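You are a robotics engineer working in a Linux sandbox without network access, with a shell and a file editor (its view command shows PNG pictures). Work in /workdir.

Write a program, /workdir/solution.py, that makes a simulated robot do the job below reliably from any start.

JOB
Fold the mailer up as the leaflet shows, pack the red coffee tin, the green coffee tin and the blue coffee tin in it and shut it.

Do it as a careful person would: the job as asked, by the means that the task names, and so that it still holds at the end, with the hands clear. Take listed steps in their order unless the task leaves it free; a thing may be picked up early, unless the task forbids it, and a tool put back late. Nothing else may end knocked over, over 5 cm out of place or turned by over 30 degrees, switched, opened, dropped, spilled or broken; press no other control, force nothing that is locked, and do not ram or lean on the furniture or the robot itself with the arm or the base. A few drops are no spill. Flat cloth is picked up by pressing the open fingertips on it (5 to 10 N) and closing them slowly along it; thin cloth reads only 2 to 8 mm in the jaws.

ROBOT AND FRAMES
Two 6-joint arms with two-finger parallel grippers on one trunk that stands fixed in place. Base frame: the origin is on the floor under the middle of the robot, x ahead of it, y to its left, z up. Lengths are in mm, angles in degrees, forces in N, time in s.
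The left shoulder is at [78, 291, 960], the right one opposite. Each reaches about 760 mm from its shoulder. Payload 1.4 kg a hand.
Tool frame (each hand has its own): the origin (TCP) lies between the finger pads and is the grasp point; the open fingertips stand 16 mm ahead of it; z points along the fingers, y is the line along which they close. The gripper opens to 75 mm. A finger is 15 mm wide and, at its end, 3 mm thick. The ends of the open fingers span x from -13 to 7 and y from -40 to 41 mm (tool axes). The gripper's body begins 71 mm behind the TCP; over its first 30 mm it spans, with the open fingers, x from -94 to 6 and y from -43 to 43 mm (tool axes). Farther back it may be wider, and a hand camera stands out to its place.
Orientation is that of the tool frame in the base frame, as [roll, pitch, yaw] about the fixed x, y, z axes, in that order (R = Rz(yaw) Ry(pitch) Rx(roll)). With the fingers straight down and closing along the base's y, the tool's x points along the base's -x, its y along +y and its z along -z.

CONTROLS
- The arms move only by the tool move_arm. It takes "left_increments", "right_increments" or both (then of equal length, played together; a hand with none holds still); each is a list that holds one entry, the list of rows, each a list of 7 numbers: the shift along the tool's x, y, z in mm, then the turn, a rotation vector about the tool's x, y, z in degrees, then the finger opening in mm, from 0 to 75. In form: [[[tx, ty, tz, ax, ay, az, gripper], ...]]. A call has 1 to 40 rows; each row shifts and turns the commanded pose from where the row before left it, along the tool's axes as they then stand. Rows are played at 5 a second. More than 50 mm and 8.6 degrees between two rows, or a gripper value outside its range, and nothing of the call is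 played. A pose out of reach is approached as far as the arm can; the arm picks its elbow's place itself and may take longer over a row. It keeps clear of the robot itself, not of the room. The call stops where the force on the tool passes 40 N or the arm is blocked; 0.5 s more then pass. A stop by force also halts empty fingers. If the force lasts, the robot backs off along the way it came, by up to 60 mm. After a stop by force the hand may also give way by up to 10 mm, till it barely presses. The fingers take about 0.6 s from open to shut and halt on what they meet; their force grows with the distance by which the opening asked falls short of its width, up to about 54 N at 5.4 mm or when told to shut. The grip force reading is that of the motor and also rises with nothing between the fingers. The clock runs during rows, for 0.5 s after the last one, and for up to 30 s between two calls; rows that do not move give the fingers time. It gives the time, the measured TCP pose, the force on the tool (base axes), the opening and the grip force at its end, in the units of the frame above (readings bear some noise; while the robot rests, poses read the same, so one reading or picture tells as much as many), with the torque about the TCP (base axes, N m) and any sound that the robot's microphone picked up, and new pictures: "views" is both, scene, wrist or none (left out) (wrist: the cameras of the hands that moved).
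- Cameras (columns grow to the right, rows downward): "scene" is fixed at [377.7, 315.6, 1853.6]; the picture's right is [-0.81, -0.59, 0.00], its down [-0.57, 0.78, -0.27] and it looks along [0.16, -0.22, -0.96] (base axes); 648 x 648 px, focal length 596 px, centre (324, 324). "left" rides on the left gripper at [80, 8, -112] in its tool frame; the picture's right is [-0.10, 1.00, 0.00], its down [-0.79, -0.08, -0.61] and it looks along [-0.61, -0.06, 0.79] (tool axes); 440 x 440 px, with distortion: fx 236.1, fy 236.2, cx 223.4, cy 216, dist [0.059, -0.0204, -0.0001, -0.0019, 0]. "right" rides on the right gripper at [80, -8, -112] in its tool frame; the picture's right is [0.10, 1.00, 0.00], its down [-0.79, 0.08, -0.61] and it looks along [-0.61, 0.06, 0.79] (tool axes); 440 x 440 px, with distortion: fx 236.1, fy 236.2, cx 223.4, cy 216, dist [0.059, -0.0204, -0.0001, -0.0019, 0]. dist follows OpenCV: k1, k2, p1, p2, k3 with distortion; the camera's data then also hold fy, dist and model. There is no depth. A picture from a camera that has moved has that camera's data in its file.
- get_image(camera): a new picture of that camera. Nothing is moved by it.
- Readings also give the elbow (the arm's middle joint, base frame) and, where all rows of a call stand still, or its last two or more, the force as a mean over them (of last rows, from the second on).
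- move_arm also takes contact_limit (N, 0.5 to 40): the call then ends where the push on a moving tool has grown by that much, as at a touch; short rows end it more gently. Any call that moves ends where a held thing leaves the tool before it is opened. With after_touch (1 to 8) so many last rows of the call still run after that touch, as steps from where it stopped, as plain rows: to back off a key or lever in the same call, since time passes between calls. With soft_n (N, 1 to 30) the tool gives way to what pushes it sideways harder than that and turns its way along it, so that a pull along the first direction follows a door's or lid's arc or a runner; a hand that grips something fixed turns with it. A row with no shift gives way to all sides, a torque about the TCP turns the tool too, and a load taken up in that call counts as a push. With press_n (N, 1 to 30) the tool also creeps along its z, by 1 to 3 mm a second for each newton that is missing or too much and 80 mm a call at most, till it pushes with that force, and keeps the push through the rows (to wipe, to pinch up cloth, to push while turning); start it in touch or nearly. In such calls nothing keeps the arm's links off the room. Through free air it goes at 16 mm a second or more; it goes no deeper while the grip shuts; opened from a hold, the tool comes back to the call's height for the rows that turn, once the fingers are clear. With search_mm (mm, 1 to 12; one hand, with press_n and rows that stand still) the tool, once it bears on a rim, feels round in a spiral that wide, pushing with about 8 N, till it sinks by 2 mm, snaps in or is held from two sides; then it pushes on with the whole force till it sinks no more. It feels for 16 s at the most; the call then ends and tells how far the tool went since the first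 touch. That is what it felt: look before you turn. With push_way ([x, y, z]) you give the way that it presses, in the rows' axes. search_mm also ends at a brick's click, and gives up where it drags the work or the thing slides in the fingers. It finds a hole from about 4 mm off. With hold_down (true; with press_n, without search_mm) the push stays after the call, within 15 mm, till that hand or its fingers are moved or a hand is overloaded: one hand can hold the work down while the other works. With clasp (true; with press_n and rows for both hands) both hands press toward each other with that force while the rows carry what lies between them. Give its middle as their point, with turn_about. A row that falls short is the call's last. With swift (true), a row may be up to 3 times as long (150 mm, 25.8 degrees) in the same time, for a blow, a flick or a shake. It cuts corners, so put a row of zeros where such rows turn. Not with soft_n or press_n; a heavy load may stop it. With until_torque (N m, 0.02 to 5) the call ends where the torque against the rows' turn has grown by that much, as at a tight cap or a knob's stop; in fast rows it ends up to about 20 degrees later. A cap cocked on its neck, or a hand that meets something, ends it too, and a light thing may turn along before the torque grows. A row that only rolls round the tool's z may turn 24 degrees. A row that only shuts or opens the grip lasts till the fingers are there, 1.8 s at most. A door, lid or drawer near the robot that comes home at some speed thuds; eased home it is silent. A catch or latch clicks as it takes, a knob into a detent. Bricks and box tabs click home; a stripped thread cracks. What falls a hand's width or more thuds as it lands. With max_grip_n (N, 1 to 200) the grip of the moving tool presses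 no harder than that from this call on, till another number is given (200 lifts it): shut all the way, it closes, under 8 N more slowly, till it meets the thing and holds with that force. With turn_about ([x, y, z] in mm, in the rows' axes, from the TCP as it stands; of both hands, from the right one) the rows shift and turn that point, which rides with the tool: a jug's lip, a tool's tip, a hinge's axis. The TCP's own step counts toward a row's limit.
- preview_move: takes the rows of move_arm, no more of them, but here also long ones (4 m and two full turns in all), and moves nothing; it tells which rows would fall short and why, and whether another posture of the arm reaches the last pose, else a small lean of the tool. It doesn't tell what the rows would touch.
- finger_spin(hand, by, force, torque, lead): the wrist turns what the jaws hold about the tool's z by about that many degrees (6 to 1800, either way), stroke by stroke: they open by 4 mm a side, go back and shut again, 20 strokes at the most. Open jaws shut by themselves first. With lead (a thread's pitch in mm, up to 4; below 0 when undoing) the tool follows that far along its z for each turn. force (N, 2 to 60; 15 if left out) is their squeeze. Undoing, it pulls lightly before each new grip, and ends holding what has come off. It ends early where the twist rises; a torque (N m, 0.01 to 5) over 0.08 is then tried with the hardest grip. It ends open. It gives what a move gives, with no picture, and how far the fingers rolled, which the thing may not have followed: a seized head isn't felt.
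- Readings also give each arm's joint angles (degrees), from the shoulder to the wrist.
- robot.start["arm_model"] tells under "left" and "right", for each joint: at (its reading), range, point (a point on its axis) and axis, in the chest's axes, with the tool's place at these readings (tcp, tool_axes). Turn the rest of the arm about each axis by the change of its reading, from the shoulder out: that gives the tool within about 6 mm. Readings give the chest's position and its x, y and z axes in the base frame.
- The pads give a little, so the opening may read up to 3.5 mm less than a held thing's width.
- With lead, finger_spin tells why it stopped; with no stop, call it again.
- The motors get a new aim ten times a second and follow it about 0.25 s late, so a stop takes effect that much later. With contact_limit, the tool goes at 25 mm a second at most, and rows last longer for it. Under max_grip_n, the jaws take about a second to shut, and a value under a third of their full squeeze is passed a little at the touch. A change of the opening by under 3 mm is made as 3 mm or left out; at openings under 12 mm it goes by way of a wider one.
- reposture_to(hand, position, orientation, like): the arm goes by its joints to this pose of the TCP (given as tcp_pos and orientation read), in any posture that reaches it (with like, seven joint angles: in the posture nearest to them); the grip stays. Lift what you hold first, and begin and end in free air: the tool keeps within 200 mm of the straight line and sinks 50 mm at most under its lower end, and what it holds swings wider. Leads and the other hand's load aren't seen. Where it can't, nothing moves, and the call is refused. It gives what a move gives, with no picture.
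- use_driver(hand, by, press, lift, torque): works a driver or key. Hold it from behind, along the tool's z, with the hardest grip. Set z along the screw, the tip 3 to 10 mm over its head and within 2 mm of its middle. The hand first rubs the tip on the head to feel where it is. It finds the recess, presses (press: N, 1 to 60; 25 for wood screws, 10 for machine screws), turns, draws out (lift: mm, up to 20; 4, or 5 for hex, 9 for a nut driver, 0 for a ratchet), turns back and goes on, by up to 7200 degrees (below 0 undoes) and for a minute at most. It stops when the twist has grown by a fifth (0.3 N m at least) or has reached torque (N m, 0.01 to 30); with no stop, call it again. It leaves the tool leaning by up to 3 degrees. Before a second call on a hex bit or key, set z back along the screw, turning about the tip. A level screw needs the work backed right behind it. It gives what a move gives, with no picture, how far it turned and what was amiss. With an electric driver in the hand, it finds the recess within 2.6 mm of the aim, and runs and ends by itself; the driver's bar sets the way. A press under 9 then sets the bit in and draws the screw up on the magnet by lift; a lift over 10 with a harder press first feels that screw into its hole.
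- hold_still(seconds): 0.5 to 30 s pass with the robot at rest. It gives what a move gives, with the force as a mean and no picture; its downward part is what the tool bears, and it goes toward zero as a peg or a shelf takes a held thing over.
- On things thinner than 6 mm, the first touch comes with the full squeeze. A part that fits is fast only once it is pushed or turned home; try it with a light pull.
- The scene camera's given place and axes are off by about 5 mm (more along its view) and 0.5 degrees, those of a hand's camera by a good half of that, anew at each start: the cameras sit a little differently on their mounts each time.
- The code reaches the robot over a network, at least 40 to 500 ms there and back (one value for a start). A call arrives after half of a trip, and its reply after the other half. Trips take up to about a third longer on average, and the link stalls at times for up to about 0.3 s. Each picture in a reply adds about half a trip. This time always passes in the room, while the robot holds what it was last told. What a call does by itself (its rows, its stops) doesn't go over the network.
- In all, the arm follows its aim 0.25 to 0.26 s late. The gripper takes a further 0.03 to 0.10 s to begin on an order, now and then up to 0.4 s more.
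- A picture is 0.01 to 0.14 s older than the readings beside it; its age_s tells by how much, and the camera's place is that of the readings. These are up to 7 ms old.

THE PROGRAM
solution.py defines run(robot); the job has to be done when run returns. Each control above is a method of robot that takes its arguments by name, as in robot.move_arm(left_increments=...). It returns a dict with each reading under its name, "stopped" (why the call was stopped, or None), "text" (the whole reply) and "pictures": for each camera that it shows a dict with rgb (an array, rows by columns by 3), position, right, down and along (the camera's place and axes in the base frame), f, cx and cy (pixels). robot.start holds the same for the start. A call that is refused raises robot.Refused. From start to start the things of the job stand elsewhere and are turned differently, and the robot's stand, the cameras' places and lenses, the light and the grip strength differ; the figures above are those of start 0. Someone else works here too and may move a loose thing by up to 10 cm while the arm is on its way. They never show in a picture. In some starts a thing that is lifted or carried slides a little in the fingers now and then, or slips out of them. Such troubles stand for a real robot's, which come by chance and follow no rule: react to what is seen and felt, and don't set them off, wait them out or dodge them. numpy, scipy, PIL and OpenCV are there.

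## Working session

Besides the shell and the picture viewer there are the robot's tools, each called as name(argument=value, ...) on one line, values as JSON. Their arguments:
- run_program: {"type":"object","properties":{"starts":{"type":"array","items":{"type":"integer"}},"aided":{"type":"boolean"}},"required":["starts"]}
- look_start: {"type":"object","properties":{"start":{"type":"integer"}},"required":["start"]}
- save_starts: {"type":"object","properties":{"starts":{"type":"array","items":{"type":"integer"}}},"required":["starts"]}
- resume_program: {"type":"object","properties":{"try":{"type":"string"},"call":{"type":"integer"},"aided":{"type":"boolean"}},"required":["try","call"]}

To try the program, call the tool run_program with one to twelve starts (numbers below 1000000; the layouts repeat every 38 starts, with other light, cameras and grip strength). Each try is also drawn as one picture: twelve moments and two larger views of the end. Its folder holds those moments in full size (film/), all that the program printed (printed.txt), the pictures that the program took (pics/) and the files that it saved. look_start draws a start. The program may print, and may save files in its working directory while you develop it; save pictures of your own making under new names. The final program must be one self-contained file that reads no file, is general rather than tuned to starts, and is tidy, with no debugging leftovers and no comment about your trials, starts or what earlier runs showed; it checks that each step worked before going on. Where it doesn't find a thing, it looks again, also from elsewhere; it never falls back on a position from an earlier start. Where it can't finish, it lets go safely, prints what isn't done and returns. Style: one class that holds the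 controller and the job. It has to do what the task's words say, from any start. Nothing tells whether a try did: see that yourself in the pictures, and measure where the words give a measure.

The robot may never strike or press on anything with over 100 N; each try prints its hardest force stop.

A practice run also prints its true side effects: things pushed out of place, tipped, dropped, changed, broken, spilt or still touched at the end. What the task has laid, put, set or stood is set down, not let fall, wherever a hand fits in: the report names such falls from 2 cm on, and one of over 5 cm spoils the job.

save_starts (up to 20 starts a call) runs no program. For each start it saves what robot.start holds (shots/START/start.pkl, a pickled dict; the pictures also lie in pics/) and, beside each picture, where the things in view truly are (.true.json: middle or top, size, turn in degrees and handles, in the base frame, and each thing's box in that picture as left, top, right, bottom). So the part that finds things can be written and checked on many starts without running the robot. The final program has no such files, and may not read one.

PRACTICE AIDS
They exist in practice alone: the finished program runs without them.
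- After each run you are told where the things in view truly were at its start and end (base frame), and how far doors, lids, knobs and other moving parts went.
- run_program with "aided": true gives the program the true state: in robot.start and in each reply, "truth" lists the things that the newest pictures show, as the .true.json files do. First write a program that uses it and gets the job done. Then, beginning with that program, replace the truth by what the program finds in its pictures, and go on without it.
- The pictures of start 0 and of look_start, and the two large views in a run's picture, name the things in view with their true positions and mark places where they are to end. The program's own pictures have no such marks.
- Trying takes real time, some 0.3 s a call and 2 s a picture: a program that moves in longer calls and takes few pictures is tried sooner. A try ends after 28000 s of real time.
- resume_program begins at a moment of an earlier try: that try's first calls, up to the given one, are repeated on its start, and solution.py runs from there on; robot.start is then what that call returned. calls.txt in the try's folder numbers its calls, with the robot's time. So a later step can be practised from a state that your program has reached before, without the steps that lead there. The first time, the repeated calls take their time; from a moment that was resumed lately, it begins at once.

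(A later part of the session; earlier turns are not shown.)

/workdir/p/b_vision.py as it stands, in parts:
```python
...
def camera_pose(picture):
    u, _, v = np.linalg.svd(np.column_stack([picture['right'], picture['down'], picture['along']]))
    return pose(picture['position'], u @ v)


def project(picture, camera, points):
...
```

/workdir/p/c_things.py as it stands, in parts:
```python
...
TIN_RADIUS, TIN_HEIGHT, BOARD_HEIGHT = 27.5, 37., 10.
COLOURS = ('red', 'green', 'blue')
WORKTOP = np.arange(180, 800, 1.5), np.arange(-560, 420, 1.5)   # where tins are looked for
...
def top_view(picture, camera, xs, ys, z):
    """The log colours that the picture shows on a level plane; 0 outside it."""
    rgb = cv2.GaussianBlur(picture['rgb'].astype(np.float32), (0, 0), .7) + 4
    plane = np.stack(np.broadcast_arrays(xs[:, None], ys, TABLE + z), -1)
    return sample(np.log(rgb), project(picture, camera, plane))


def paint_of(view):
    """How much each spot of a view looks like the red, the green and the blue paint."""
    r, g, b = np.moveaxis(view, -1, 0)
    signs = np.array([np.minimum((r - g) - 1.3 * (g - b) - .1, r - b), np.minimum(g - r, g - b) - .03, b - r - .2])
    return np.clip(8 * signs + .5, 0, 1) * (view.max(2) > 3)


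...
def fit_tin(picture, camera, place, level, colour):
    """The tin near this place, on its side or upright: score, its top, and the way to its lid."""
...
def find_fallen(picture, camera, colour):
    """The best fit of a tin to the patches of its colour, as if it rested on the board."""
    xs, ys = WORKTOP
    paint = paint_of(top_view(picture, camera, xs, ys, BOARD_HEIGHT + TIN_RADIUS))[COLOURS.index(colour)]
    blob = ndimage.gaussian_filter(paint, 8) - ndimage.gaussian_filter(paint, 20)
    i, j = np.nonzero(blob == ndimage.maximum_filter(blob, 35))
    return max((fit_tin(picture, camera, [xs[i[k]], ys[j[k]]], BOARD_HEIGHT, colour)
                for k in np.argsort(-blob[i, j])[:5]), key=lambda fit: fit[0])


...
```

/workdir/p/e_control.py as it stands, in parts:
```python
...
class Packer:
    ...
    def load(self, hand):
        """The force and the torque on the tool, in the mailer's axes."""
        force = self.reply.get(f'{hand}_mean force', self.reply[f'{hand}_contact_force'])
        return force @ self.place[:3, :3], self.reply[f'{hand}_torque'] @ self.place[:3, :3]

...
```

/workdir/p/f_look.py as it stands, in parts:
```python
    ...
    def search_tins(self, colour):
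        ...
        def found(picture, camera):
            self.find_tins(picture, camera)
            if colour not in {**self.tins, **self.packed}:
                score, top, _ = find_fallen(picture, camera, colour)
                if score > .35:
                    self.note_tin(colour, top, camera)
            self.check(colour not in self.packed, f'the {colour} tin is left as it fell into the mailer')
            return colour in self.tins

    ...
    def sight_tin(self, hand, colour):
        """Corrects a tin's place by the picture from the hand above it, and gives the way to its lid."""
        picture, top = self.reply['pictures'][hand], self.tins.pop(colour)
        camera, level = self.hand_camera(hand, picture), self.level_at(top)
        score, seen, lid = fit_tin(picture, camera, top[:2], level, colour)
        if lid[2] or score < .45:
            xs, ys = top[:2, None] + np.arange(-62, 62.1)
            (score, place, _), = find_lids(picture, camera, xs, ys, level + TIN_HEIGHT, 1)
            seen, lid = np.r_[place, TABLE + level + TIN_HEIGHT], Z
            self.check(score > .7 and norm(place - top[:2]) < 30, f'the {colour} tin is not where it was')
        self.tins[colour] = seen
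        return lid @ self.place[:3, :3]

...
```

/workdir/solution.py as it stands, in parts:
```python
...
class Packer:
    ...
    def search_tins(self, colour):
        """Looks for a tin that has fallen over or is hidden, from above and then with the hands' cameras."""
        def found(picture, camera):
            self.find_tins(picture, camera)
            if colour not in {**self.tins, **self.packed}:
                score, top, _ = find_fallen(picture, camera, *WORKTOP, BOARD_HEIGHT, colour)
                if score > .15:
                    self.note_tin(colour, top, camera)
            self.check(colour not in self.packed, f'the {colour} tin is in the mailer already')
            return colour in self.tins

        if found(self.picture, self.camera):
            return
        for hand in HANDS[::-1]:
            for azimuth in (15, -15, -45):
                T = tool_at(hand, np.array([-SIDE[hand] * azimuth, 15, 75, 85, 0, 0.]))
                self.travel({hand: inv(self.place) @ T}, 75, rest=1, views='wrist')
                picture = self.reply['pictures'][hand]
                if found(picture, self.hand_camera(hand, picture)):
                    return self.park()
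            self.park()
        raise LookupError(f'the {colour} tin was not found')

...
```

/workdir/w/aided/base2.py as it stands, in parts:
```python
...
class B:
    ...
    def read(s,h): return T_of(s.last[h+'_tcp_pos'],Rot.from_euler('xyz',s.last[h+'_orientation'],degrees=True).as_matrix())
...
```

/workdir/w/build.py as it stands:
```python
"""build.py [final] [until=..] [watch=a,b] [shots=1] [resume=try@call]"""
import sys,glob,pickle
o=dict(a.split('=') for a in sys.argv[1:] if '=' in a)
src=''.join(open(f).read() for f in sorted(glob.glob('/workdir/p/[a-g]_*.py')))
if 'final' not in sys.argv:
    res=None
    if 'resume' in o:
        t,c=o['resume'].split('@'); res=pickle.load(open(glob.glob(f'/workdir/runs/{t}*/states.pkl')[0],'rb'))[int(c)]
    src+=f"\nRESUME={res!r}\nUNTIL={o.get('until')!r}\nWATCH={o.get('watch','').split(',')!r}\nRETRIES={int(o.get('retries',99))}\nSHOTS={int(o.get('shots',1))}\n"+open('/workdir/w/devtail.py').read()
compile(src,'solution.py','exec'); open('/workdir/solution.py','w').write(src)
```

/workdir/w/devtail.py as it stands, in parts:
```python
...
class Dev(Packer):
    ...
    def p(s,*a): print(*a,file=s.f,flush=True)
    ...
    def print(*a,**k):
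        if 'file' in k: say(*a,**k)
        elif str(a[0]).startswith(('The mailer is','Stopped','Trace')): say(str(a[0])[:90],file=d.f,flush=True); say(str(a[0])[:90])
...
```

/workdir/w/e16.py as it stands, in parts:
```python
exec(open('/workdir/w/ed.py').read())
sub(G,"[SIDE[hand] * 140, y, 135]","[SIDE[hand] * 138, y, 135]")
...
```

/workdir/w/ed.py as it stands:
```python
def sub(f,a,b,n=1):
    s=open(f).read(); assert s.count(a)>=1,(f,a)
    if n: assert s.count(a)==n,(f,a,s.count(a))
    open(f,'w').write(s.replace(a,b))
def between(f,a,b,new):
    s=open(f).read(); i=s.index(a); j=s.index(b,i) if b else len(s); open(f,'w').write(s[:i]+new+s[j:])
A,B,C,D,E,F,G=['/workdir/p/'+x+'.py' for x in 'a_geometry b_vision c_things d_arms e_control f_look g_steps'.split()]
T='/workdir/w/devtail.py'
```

```bash
cd /workdir && cat w/fl4.py; echo ------; cat w/harness.py; echo ------; cat w/devtail.py; echo ------; cat w/mock2.py; echo -----; cat w/env.py; ls runs | tail -30; ls shots | head -50
```

```text
exec(open('/workdir/w/env.py').read())
tiles=[]
def tile(p,cam,top,lid,label,zoom=1):
    im=cv2.resize(p['rgb'],None,fx=zoom,fy=zoom,interpolation=cv2.INTER_CUBIC); half=27.5 if lid[2]<.5 else 18.5; mid=top-half*Z; ring=np.array([(cos(a),sin(a),0) for a in range(0,360,15)])@axes(lid,X+Z).T
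    for e,col in ((-18.5,(0,255,255)),(18.5,(255,0,255))):
        for u in (project(p,cam,mid+e*lid+27.5*ring)+.5)*zoom: cv2.circle(im,tuple(int(v) for v in u),1,col,-1)
    u=np.clip(project(p,cam,mid)*zoom,0,len(im)).astype(int); im=np.ascontiguousarray(np.pad(im,((80,80),(80,80),(0,0)))[u[1]:u[1]+160,u[0]:u[0]+160]); cv2.putText(im,label,(2,12),0,.45,(255,255,255)); tiles.append(im)
ups=[]
for f in sorted(sum((glob.glob(f'runs/{r}*/sights.pkl') for r in sys.argv[1:]),[])):
    for n,p,cam,was,level,c,tt,g in pickle.load(open(f,'rb')):
        if not tt: continue
        t=min(tt,key=lambda t:norm(carry(g,t['centre'])-was)); tc=carry(g,t['centre']); level=10*(t['centre'][2]-(27.5 if t['tilt']>45 else 18.5)>745)
        if norm((tc-was)[:2])>60: continue
        xs,ys=was[:2,None]+np.arange(-62,62.1,1)
        (score,place,_),=find_lids(p,cam,xs,ys,level+37,1); o,top,lid=fit_tin(p,cam,was[:2],level,c)
        if t['tilt']>45 or lid[2]<.5:
            print(f[5:16],n,c[0],'tilt',t['tilt'],f'lids {score:.2f} fallen {o:.2f}',(top-tc)[:2],'U' if lid[2]>.5 else round(angle_of(lid[1],lid[0]))); tile(p,cam,top,lid,f'{f[14:16]} {n}')
        else: ups.append(f'{score:.2f}/{o:.2f}')
    try: sc=pickle.load(open(f.replace('sights','scenes'),'rb'))
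    except OSError: continue
    last=None
    for n,p,cam,c,tt,g in sc:
        for t in tt:
            if t['tilt']>45 and t['centre']!=last:
                last=t['centre']; tc=carry(g,t['centre']); o,top,lid=find_fallen(p,cam,c)
                print(f[5:16],n,c[0],f'   scene {o:.2f}',(top-tc)[:2],'U' if lid[2]>.5 else round(angle_of(lid[1],lid[0]))); tile(p,cam,top if norm((top-tc)[:2])<50 else tc+27*Z,lid,f'S {f[14:16]} {n}',3)
print(*ups)
tiles+=[tiles[0]*0]*(-len(tiles)%8)
cv2.imwrite('w/m.png',np.vstack([np.hstack(tiles[i:i+8]) for i in range(0,len(tiles),8)])[...,::-1])
------


class Lay(Dev):
    def keep_off(s,points,but=None):
        d=super().keep_off(points,but)
        if getattr(s,'laying',0):
            near=carry(inv(s.place),points)
            d=np.minimum(d,np.hypot(np.maximum(np.maximum(abs(near[...,0])-238,abs(near[...,1]-92)-222),0),np.maximum(near[...,2],0)))
        return d
    def plan_carry(s,c):
        hand='right'; middle=carry(inv(s.place),s.tins[c])-(TIN_HEIGHT/2-7)*Z
        lean,room,take=max([(l,*s.table_grasp(hand,middle,l,c)) for l in range(0,51,5)],key=lambda t:t[1]-.15*t[0])
        if not s.tipping: return hand,take,s.set_aside(hand,TIN_HEIGHT/2+6,lean,c)
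        opts=[(l,*s.table_grasp(hand,middle,l,c)) for l in (45,-25)]; opts=[o for o in opts if o[1]>2]
        s.check(opts,'cannot lay it'); lean,room,take=opts[s.rng.integers(len(opts))]
        for _ in range(3000):
            p=np.array([s.rng.uniform(330,620),s.rng.uniform(-420,50),TABLE])
            if s.board is not None and abs(outside(s.board,p[:2]))<35: continue
            lv=s.level_at(p)
            if s.keep_off(p+[0,0,60],c)<35 or min([norm((t-p)[:2]) for k,t in s.tins.items() if k!=c])<80 or abs(carry(inv(s.place),p)[0])<280: continue
            put=pose(carry(inv(s.place),p)+(lv+35)*Z,leaning(s.rng.uniform(0,360),20-lean))
            if min(s.room(hand,shift(0,0,z)@put,75,12,but=c) for z in (0,85))>4: return hand,take,put
        s.check(False,'nowhere to lay it')
    def work(s):
        s.calibrate(); s.laying=1; s.rng=np.random.default_rng(int(s.place[0,3])); s.scenes=[]
        for c in COLOURS:
            for s.tipping in (1,0,0,0):
                s.name='pack'; s.p('==','lay' if s.tipping else 'right',c)
                try: s.pack(c)
                except (RuntimeError,LookupError) as e: s.p('  failed',e); s.let_go()
                s.look(); s.scenes.append((s.robot.n,{k:v for k,v in s.picture.items() if k!='layers'},s.camera,c,s.ttins,s.gauge)); pickle.dump(s.scenes,open('scenes.pkl','wb'))
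                if all(t['tilt']<20 for t in s.ttins): break
Dev0=Dev; Dev=Lay
------


# ---------------------------------------------------------------- development only
import pickle, sys, time, traceback, builtins
np.set_printoptions(formatter={'float':lambda x:f'{x:.0f}' if abs(x)>=10 else f'{x:.1f}'},linewidth=250)
def long_name(n): return n[7:].replace('outer wall','wall').replace('wall top','top').replace('inner wall','inner').replace('front wall','front').replace('back wall','back').replace('tuck flap','tuck').replace('lid wing','wing')
def short(k): return {'front':'FW','back':'BW','lid':'L','tuck':'TF'}.get(k) or k[0].upper()+{'front ear':'FE','back ear':'BE','wall':'OW','top':'WT','inner':'IW','wing':'WG'}[k.split(' ',1)[1]]
class Proxy:
    def __init__(s,r): s.r=r; s.start=r.start; s.Refused=r.Refused; s.n=0; s.last=r.start
    def __getattr__(s,k):
        f=getattr(s.r,k)
        def call(**kw):
            s.last=f(**kw); s.n+=1; return s.last
        return call
class Quit(Exception): pass
class Dev(Packer):
    def __init__(s,robot):
        if RESUME and 'scene' not in (robot.start.get('pictures') or {}): robot.start['pictures']={'scene':dict(position=X,right=X,down=Y,along=Z)}
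        super().__init__(Proxy(robot)); s.f=open('log.txt','w'); s.true={}; s.shown={}; s.M=None; s.gauge=np.eye(4); s.states={}; s.name='cal'; s.skip=[]; s.looks=[]; s.depth=0; s.ttins=[]
        if RESUME:
            st=pickle.loads(RESUME); s.robot.n=st.pop('n'); s.__dict__.update(st); s.reply=dict(s.reply); s.resumed=True
        s.spent=sum(s.attempts.values())-len(s.attempts)
    def p(s,*a): print(*a,file=s.f,flush=True)
    def keep(s):
        st={k:v for k,v in s.__dict__.items() if k not in('robot','f','states','picture','stages','looks','reply','depth','resumed','sights')}
        st['reply']={k:v for k,v in s.reply.items() if k not in('pictures','arm_model','truth')}; st['n']=s.robot.n
        s.states[s.robot.n]=pickle.dumps(st); pickle.dump(s.states,open('states.pkl','wb'))
    def truth(s):
        o=[]
        for t in s.robot.last.get('truth') or []:
            if t['name']=='mailer':
                s.M=on_table(*t['centre'][:2],t['yaw']); d=place_of(inv(s.place)@s.gauge@s.M); o.append(f'@{d[0]:.0f},{d[1]:.0f},{d[2]:.0f}'+(f",tilt{t['tilt']}" if t['tilt'] else ''))
            elif 'now' in t and t['name'].startswith('mailer'):
                k=long_name(t['name']); s.true[k]=t['now']
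                if abs(t['now']-s.shown.get(k,0))>1.5: o.append(f"{short(k)}={t['now']:.0f}"); s.shown[k]=t['now']
        if s.robot.last.get('truth'): s.ttins=[t for t in s.robot.last['truth'] if t['name']=='coffee tin']
        return ' '.join(sorted(o))
    def go(s,plan,*a,**kw):
        if s.rehearsal is not None: return super().go(plan,*a,**kw)
        fr=sys._getframe(1); tag=fr.f_code.co_name; quiet=tag in('travel','unpin')
        if tag in WATCH and 'views' not in kw: kw['views']='scene'
        err=None; c=s.clicks; aims={}
        try: super().go(plan,*a,**kw)
        except RuntimeError as e: err=e
        if err or not quiet or s.reply['stopped']:
            for h,ways in plan.items():
                at=ways[-1].at if isinstance(ways[-1],Way) else TIP; T,A=s.now(h),s.aim(h)
                s.p(f' {s.robot.n} {tag}:{fr.f_lineno-fr.f_code.co_firstlineno}',h[0],carry(T,at),'e',carry(T,at)-carry(A,at),'F',s.load(h)[0],f'w{s.width(h):.0f}',s.reply.get('heard') or '','|',s.truth())
        if err: s.p('  !!',[l[:260] for l in s.reply['text'].split('\n') if 'reach' in l or 'stop' in l]); raise err
    def fit_arms(s,shots):
        if SHOTS: pickle.dump(({h:[({k:v for k,v in p.items() if k!='layers'},*r) for p,*r in shots[h]] for h in HANDS},s.place,s.camera,{k:v for k,v in s.picture.items() if k!='layers'}),open('shots.pkl','wb'))
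        t=time.process_time(); before=s.place; n=super().fit_arms(shots)
        s.p('# arms good',n,'L',s.offsets['left'],'R',s.offsets['right'],'mounts',twist(s.mounts['left']),twist(s.mounts['right']),'place',place_of(inv(before)@s.place),f'cpu {time.process_time()-t:.0f}')
        if s.M is not None: s.gauge=s.place@inv(s.M); s.p('# gauge',place_of(inv(s.M)@s.place))
        return n
    def calibrate(s):
        if not getattr(s,'resumed',0): super().calibrate(); s.p('# tins',s.tins,'leaflet',s.leaflet is not None); s.keep()
    def look(s):
        global fit_mailer
        plain=fit_mailer; seen=[]; was=dict(s.fold); asked=set(s.doubt); before=s.place; t=time.process_time()
        def spy(*a):
            r=plain(*a); seen.append(r); s.looks.append((s.robot.n,{k:v for k,v in a[0].items() if k!='layers'},a[1:],s.robot.last.get('truth'),s.gauge)); return r
        fit_mailer=spy
        try: super().look()
        finally:
            fit_mailer=plain; tr=s.truth()
            if SHOTS: pickle.dump(s.looks,open('looks.pkl','wb'))
            errs=[k for k in s.fold if abs(s.fold[k]-was[k])>.5 or k in asked]
            wrong=[f'{short(k)}:{s.fold[k]:.0f}/{s.true[k]:.0f}' for k in s.true if abs(s.fold[k]-s.true[k])>5]
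            s.p(f'# {s.robot.n} look t={s.reply["time_s"]:.0f}',place_of(s.place),'moved',place_of(inv(before)@s.place),'agree',' '.join(f'{r[2]:.2f}/{r[3]:.0f}' for r in seen[:8]),*([f'{short(k)}={s.fold[k]:.0f}' for k in errs] if not s.true else []),'|',tr,'WRONG' if wrong else '',*wrong,f'cpu {time.process_time()-t:.0f}')
        if s.name.startswith('pack'): s.p('#   tins',s.tins,s.packed,[(carry(inv(s.place)@s.gauge,t['centre']),t['tilt']) for t in s.ttins])
        s.keep()
    def confirm(s):
        try: super().confirm()
        finally:
            if s.rehearsal is None:
                tr=s.truth()
                if tr and not tr.startswith(('@0,0','@-0,0','@0,-0','@-0,-0')): s.p('  confirm',tr)
    def sight_tin(s,h,c):
        s.truth(); was=s.tins[c]; p=s.reply['pictures'][h]; cam=s.hand_camera(h,p)
        s.sights=getattr(s,'sights',[])+[(s.robot.n,p,cam,was,s.level_at(was),c,s.ttins,s.gauge)]; pickle.dump(s.sights,open('sights.pkl','wb'))
        lid=super().sight_tin(h,c); t=min(s.ttins,key=lambda t:norm(carry(s.gauge,t['centre'])-s.tins[c]),default=None)
        s.p('  tin seen',s.tins[c],'off',s.tins[c]-was,'lid',s.place[:3,:3]@lid,*(('true',carry(s.gauge,t['centre'])-s.tins[c],t['tilt']) if t else ())); return lid
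    def plan_righting(s,h,c,lid):
        take,put=super().plan_righting(h,c,lid); s.p(f'  righting leans {np.degrees(np.arcsin(-take[2,0])):.0f} {np.degrees(np.arcsin(-put[2,0])):.0f}',take[:3,3],put[:3,3],f'room {s.room(h,take,75,12,but=c):.0f} {s.room(h,put,68,12,but=c):.0f}'); return take,put
    def plan_carry(s,c):
        h,take,put=super().plan_carry(c); s.p(f'  plan {h} lean {np.degrees(np.arccos(-take[2,2])):.0f}',take[:3,3],put[:3,3],f'room {s.room(h,take,75,12,but=c):.0f} {s.room(h,put,68,12,but=c):.0f}'); return h,take,put
    def choose_station(s,name):
        st=super().choose_station(name)
        if st is not None: s.p('  station',st)
        return st
    def check(s,fine,trouble):
        if not fine and s.rehearsal is None: s.p('  !! check:',trouble)
        super().check(fine,trouble)
    def see_to(s,name,act):
        if UNTIL and UNTIL in name or sum(s.attempts.values())-len(s.attempts)-s.spent>=RETRIES: raise Quit
        s.name=name; s.p('==',name); super().see_to(name,act)
def run(robot):
    global print
    d=Dev(robot); say=builtins.print
    def print(*a,**k):
        if 'file' in k: say(*a,**k)
        elif str(a[0]).startswith(('The mailer is','Stopped','Trace')): say(str(a[0])[:90],file=d.f,flush=True); say(str(a[0])[:90])
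    try: d.work()
    except Quit: pass
    except Exception: d.p(traceback.format_exc()); print(traceback.format_exc()[-600:])
    d.p('# end',d.robot.n,d.name)
------
"""Offline dry run of the real program: perfect tracking, no physics, looks replaced by what is expected."""
import sys,pickle,json,time,glob
exec(''.join(open(f).read() for f in sorted(glob.glob('/workdir/p/[a-g]_*.py'))))
np.set_printoptions(formatter={'float':lambda x:f'{x:.0f}'})
class Mock:
    class Refused(Exception): pass
    def __init__(s,st): s.start=st; s.st=dict(st); s.calls=0; s.wide=None
    def move_arm(s,**kw):
        s.st=dict(s.st,heard='click'); s.calls+=1
        for h in HANDS:
            if h+'_increments' not in kw: continue
            p=np.array(s.st[h+'_tcp_pos']); R=Rotation.from_euler('xyz',s.st[h+'_orientation'],degrees=True)
            rows=kw[h+'_increments'][0]; assert 1<=len(rows)<=40
            for r in rows:
                assert norm(r[:3])<=50 and norm(r[3:6])<=8.6 and 0<=r[6]<=75,r
                p=p+R.apply(r[:3]); R=R*Rotation.from_rotvec(r[3:6],degrees=True)
                T=pose(p,R.as_matrix()); s.note(h,T,r[6])
            s.st[h+'_tcp_pos']=p; s.st[h+'_orientation']=R.as_euler('xyz',degrees=True)
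            g=kw.get('max_grip_n'); s.wide=s.wide if g is None else {11:62,12:62,25:10,36:2,28:10,14:10,30:53,20:2,200:None}[g]
            s.st[h+'_grip_width']=max(rows[-1][6],s.wide or 0)
        s.st['time_s']+=len(rows)*.2+.7
        return s.st
    def reposture_to(s,**kw): return s.st
class Dry(Packer):
    def calibrate(s):
        t=json.load(open(f'/workdir/shots/{s.n}/pics/000_scene.true.json'))['things']
        m=[x for x in t if x['name']=='mailer'][0]; s.place=on_table(*m['centre'][:2],m['yaw']); s.nearest=m['centre'][0]-70
        s.picture=with_layers(s.robot.start['pictures']['scene']); s.find_tins(s.picture,s.camera); s.leaflet=pickle.load(open('/workdir/w/leaf.pkl','rb'))[s.n] if 0 else find_leaflet(s.picture,s.camera)
        if len(s.tins)<3:
            P=np.array([x['centre'] for x in t if x['name']=='coffee tin'],float); print('  tins',len(s.tins),len(P))
            if len(P)==3:
                s.tins={c:np.r_[p[:2],787] for c,p in zip(COLOURS,P)}; _,_,(al,ac)=np.linalg.svd(P[:,:2]-P[:,:2].mean(0)); s.board=np.array([P[:,:2].mean(0)+a*al+b*ac for a,b in((145,55),(145,-55),(-145,-55),(-145,55))])
        s.park()
    def look(s): s.park(); s.doubt={}; s.maybe=[]
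    def confirm(s): pass
    def tin_offset(s,h,c): return np.zeros(3)
    def plan_carry(s,c):
        h,take,put=super().plan_carry(c); s.cur=c; ins=s.in_mailer(put[:3,3])
        s.out.append(f'{c}:{h[0]}{np.degrees(np.arccos(-take[2,2])):.0f}'+('' if ins else '>table'))
        s.staged=None if ins else (c,carry(s.place,put[:3,3]+[0,0,12.5]))
        return h,take,put
    def pack(s,c):
        super().pack(c); s.cur=None
        if s.staged: s.tins[c]=s.staged[1]
    def see_to(s,name,act):
        s.name=name; super().see_to(name,act)
    def choose_station(s,name):
        st=super().choose_station(name)
        if st is not None: s.out.append(f'[{name[:22]}: {st}]')
        return st
def one(n):
    t0=time.time(); r=Mock(pickle.load(open(f'/workdir/shots/{n}/start.pkl','rb'))); d=Dry(r); d.n=n; d.out=[]; d.cur=None; d.name='cal'; worst={}
    def note(h,T,g):
        P=hand_points(h,round(g)); P=np.r_[carry(T,P),arm_points(h,T)]
        for k,v in(('reach',reach_margin(h,T,0)),('off',d.keep_off(P,d.cur).min())):
            if v<5 and v<worst.get((d.name,h[0],k),99): worst[d.name,h[0],k]=v
    r.note=note; d.work()
    print(n,f'calls {r.calls} t {r.st["time_s"]:.0f} cpu {time.time()-t0:.0f}',*d.out); 
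    if worst: print('     ',*[f'{a}/{b}/{c}:{v:.0f};' for (a,b,c),v in worst.items()])
for n in sys.argv[1:]: one(int(n))
-----
import glob,pickle,sys
exec(''.join(open(f).read() for f in sorted(glob.glob('/workdir/p/[a-g]_*.py'))))
np.set_printoptions(formatter={'float':lambda x:f'{x:.0f}'},linewidth=200)
class R0:
    start=pickle.load(open('/workdir/shots/0/start.pkl','rb'))
def state(run,call):
    d=Packer(R0); st=pickle.loads(pickle.load(open(f'/workdir/runs/{run}/states.pkl','rb'))[call]); d.__dict__.update(st); return d
053_start9
054_start12
054_start13
054_start14
054_start2
054_start3
054_start5
054_start7
054_start9
055_start12
056_start12
057_start12
058_start12
059_start38
059_start40
059_start43
059_start46
059_start47
059_start50
059_start52
059_start54
059_start59
059_start60
060_start0
061_start1
061_start12
061_start14
061_start19
061_start6
061_start7
0
1
10
11
12
13
14
15
16
17
18
19
2
20
21
22
23
24
25
26
27
28
29
3
30
31
32
33
34
35
36
37
4
5
6
7
8
9
```

```bash
cd /workdir && cat > w/fp.py <<'E'
exec(open('/workdir/w/env.py').read())
import json
tiles=[]
for n in (12,22,36):
    st=pickle.load(open(f'shots/{n}/start.pkl','rb')); p=st['pictures']['scene']; cam=camera_pose(p)
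    o,top,lid=find_fallen(p,cam,'red'); print(n,o,top,lid)
    t=json.load(open(f'shots/{n}/pics/000_scene.true.json'))['things']
    print([(x['name'],x['centre']) for x in t if not x['name'].startswith('mailer ')])
    im=np.ascontiguousarray(p['rgb']); u=project(p,cam,top); cv2.circle(im,tuple(int(v) for v in u),22,(255,0,255),1); tiles.append(im)
cv2.imwrite('w/m.png',np.hstack(tiles)[...,::-1])
E
python3 w/fp.py
```

```text
12 0.7558406 [356 -543 787] [0 0 1]
[('mailer', [311.0, 134.0, 741.0]), ('coffee tin', [443.0, -227.0, 768.0]), ('coffee tin', [538.0, -223.0, 768.0]), ('coffee tin', [633.0, -220.0, 768.0])]
22 0.6646304 [622 -484 805] [1 -0 0]
[('mailer', [342.0, 74.0, 741.0]), ('coffee tin', [267.0, -285.0, 768.0]), ('coffee tin', [362.0, -282.0, 768.0]), ('coffee tin', [457.0, -278.0, 768.0]), ('sample board', [362.0, -282.0, 745.0])]
36 0.74082243 [478 -460 787] [0 0 1]
[('mailer', [347.0, 272.0, 741.0]), ('coffee tin', [427.0, -168.0, 768.0]), ('coffee tin', [509.0, -120.0, 768.0]), ('coffee tin', [591.0, -72.0, 768.0])]
```

View /workdir/w/m.png

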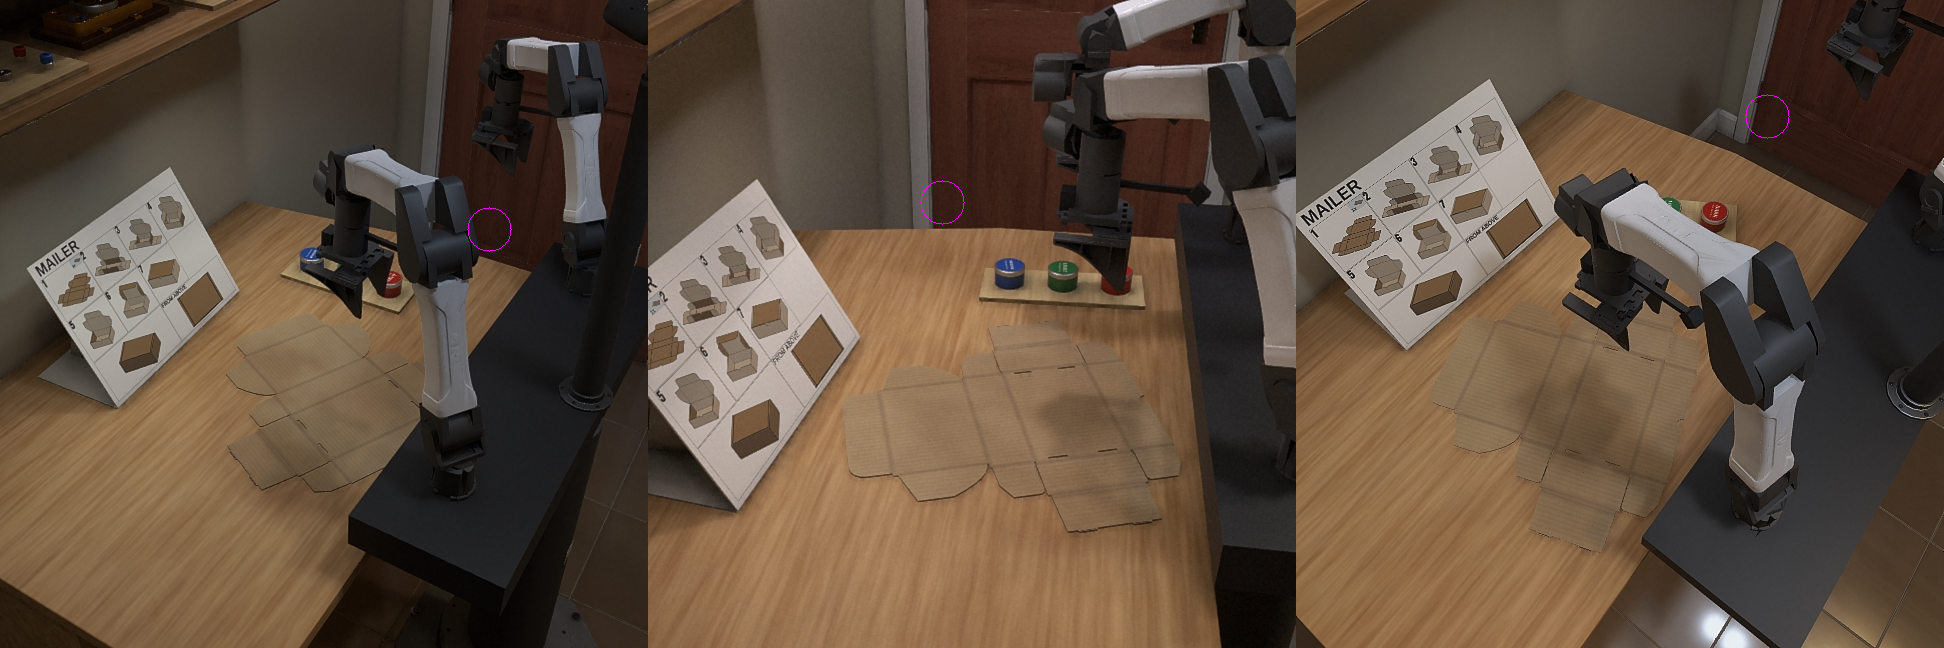

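```bash
cd /workdir && cat > w/fp2.py <<'E'
exec(open('/workdir/w/env.py').read())
import json
def cands(p,cam,colour):
    xs,ys=WORKTOP
    paint=paint_of(top_view(p,cam,xs,ys,BOARD_HEIGHT+TIN_RADIUS))[COLOURS.index(colour)]
    blob=ndimage.gaussian_filter(paint,8)-ndimage.gaussian_filter(paint,20); wide=ndimage.gaussian_filter(paint,40)
    i,j=np.nonzero(blob==ndimage.maximum_filter(blob,35))
    out=[]
    for k in np.argsort(-blob[i,j])[:5]:
        if blob[i[k],j[k]]<.1: continue
        o,top,lid=fit_tin(p,cam,[xs[i[k]],ys[j[k]]],BOARD_HEIGHT,colour); out.append((o,top,blob[i[k],j[k]],wide[i[k],j[k]]))
    return out
for n in sys.argv[1:]:
    st=pickle.load(open(f'shots/{n}/start.pkl','rb')); p=st['pictures']['scene']; cam=camera_pose(p)
    t=np.array([x['centre'] for x in json.load(open(f'shots/{n}/pics/000_scene.true.json'))['things'] if x['name']=='coffee tin'])
    for c in COLOURS:
        print(n,c[0],*[f"{'T' if len(t) and norm((t-top)[:,:2],axis=1).min()<35 else 'f'}{o:.2f}/{b:.2f}/{w:.2f}" for o,top,b,w in cands(p,cam,c)],end=' | ')
    print()
E
python3 w/fp2.py 12 22 36 18 19 0 1 2 5 9
```

```text
12 r T0.34/0.52/0.11 T0.42/0.43/0.09 f0.14/0.41/0.11 f0.76/0.32/0.46 f0.64/0.31/0.44 | 12 g f-0.04/0.16/0.03 | 12 b T0.41/0.57/0.09 f-0.02/0.26/0.12 f-0.01/0.26/0.13 f0.12/0.21/0.08 | 
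22 r T0.23/0.43/0.08 f0.44/0.39/0.36 f0.66/0.35/0.38 f0.59/0.30/0.44 T0.29/0.29/0.07 | 22 g T0.45/0.55/0.13 T0.38/0.53/0.13 | 22 b T0.44/0.56/0.12 T0.47/0.50/0.11 | 
36 r T0.67/0.54/0.13 f0.70/0.29/0.40 f0.73/0.24/0.45 f0.74/0.23/0.52 f0.74/0.20/0.56 | 36 g T0.06/0.42/0.06 | 36 b | 
18 r T0.53/0.55/0.08 | 18 g T0.41/0.53/0.07 | 18 b T0.42/0.53/0.07 | 
19 r T0.69/0.57/0.10 f0.09/0.14/0.09 f0.11/0.11/0.07 f0.08/0.10/0.08 | 19 g T0.62/0.58/0.10 | 19 b T0.10/0.30/0.02 | 
0 r T0.62/0.57/0.10 | 0 g T0.67/0.57/0.11 | 0 b T0.56/0.59/0.09 T-0.08/0.13/0.03 | 
1 r T0.66/0.59/0.09 T-0.38/0.14/0.01 | 1 g T0.42/0.53/0.07 | 1 b T0.55/0.59/0.08 | 
2 r T0.55/0.54/0.08 | 2 g T0.57/0.59/0.08 | 2 b T0.55/0.59/0.08 | 
5 r T0.69/0.58/0.09 f-0.01/0.15/0.09 T-0.43/0.12/0.02 f-0.06/0.11/0.15 f-0.02/0.10/0.13 | 5 g T0.58/0.59/0.09 | 5 b T0.56/0.59/0.09 | 
9 r T0.59/0.57/0.09 | 9 g T0.63/0.59/0.09 f0.03/0.11/0.06 | 9 b T0.44/0.52/0.07 | 
```

```bash
cd /workdir && python3 w/fl4.py 061; ls runs/059_start38 runs/061_start1
```

```text
061_start1/ 62 g tilt 89 lids 1.00 fallen 0.75 [-5 -5] 18
061_start1/ 75 g tilt 89 lids 0.93 fallen 0.77 [-4 -3] 48
061_start1/ 61 g    scene 0.70 [-1 8] 18
061_start1/ 74 g    scene 0.71 [0 2] 42
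061_start1/ 87 g    scene 0.68 [-1 5] 36
061_start12 86 r    scene 0.77 [-97 -381] U
061_start14 52 r tilt 89 lids 0.92 fallen 0.71 [-3 -4] -102
061_start14 61 r tilt 89 lids 0.90 fallen 0.73 [-4 -4] -84
061_start14 51 r    scene 0.72 [-1 11] -96
061_start14 60 r    scene 0.74 [-1 9] -90
061_start14 69 r    scene 0.73 [0 10] -84
061_start19 51 r    scene 0.75 [-5 2] -66
061_start6/ 54 r tilt 89 lids 0.77 fallen 0.45 [-20 -13] -120
061_start6/ 63 r tilt 89 lids 0.76 fallen 0.36 [-37 -14] -114
061_start6/ 53 r    scene 0.72 [-8 12] -108
061_start6/ 62 r    scene 0.71 [-6 12] -96
061_start6/ 71 r    scene 0.70 [-6 13] -96
061_start7/ 51 r    scene 0.66 [-7 5] 126
1.12/0.43 1.10/0.43 1.26/0.69 1.01/0.40 1.07/0.42 1.26/0.58 1.16/0.55
runs/059_start38:
calls.txt
film
film.png
log.txt
looks.pkl
pics
printed.txt
shots.pkl
solution.py
states.pkl

runs/061_start1:
calls.txt
film
film.png
log.txt
pics
printed.txt
scenes.pkl
sights.pkl
solution.py
states.pkl
```

```bash
cd /workdir && cp -r p w/p_bak11 && cat > w/e17.py <<'E'
exec(open('/workdir/w/ed.py').read())
sub(C,'''    """The best fit of a tin to the patches of its colour, as if it rested on the board."""''',
'''    """The top of the tin that best fits a small patch of its colour, as if it rested on the board, or None."""''')
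sub(C,'''    i, j = np.nonzero(blob == ndimage.maximum_filter(blob, 35))
    return max((fit_tin(picture, camera, [xs[i[k]], ys[j[k]]], BOARD_HEIGHT, colour)
                for k in np.argsort(-blob[i, j])[:5]), key=lambda fit: fit[0])
''','''    peaks = (blob == ndimage.maximum_filter(blob, 35)) & (blob > .25) & (ndimage.gaussian_filter(paint, 40) < .22)
    fits = [fit_tin(picture, camera, [xs[i], ys[j]], BOARD_HEIGHT, colour) for i, j in np.argwhere(peaks)]
    return max([(.35, None)] + fits, key=lambda fit: fit[0])[1]
''')
sub(F,'''                score, top, _ = find_fallen(picture, camera, colour)
                if score > .35:
''','''                top = find_fallen(picture, camera, colour)
                if top is not None:
''')
sub(F,'''        if found(self.picture, self.camera):
''','''        if self.attempt not in (3, 5) and found(self.picture, self.camera):
''')
sub(F,'''        if lid[2] or score < .45:''','''        if lid[2] or score < .5:''')
E
python3 w/e17.py && sed -i 's/o,top,lid=find_fallen(p,cam,c)/o,top,lid=fit_tin(p,cam,tc[:2],10,c); ff=find_fallen(p,cam,c); print("   ff",None if ff is None else (ff-tc)[:2],end="")/' w/fl4.py && python3 w/build.py shots=0 && cat w/harness.py >> solution.py && python3 -c "compile(open('solution.py').read(),'s','exec')"
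```

```text
(no output)
```

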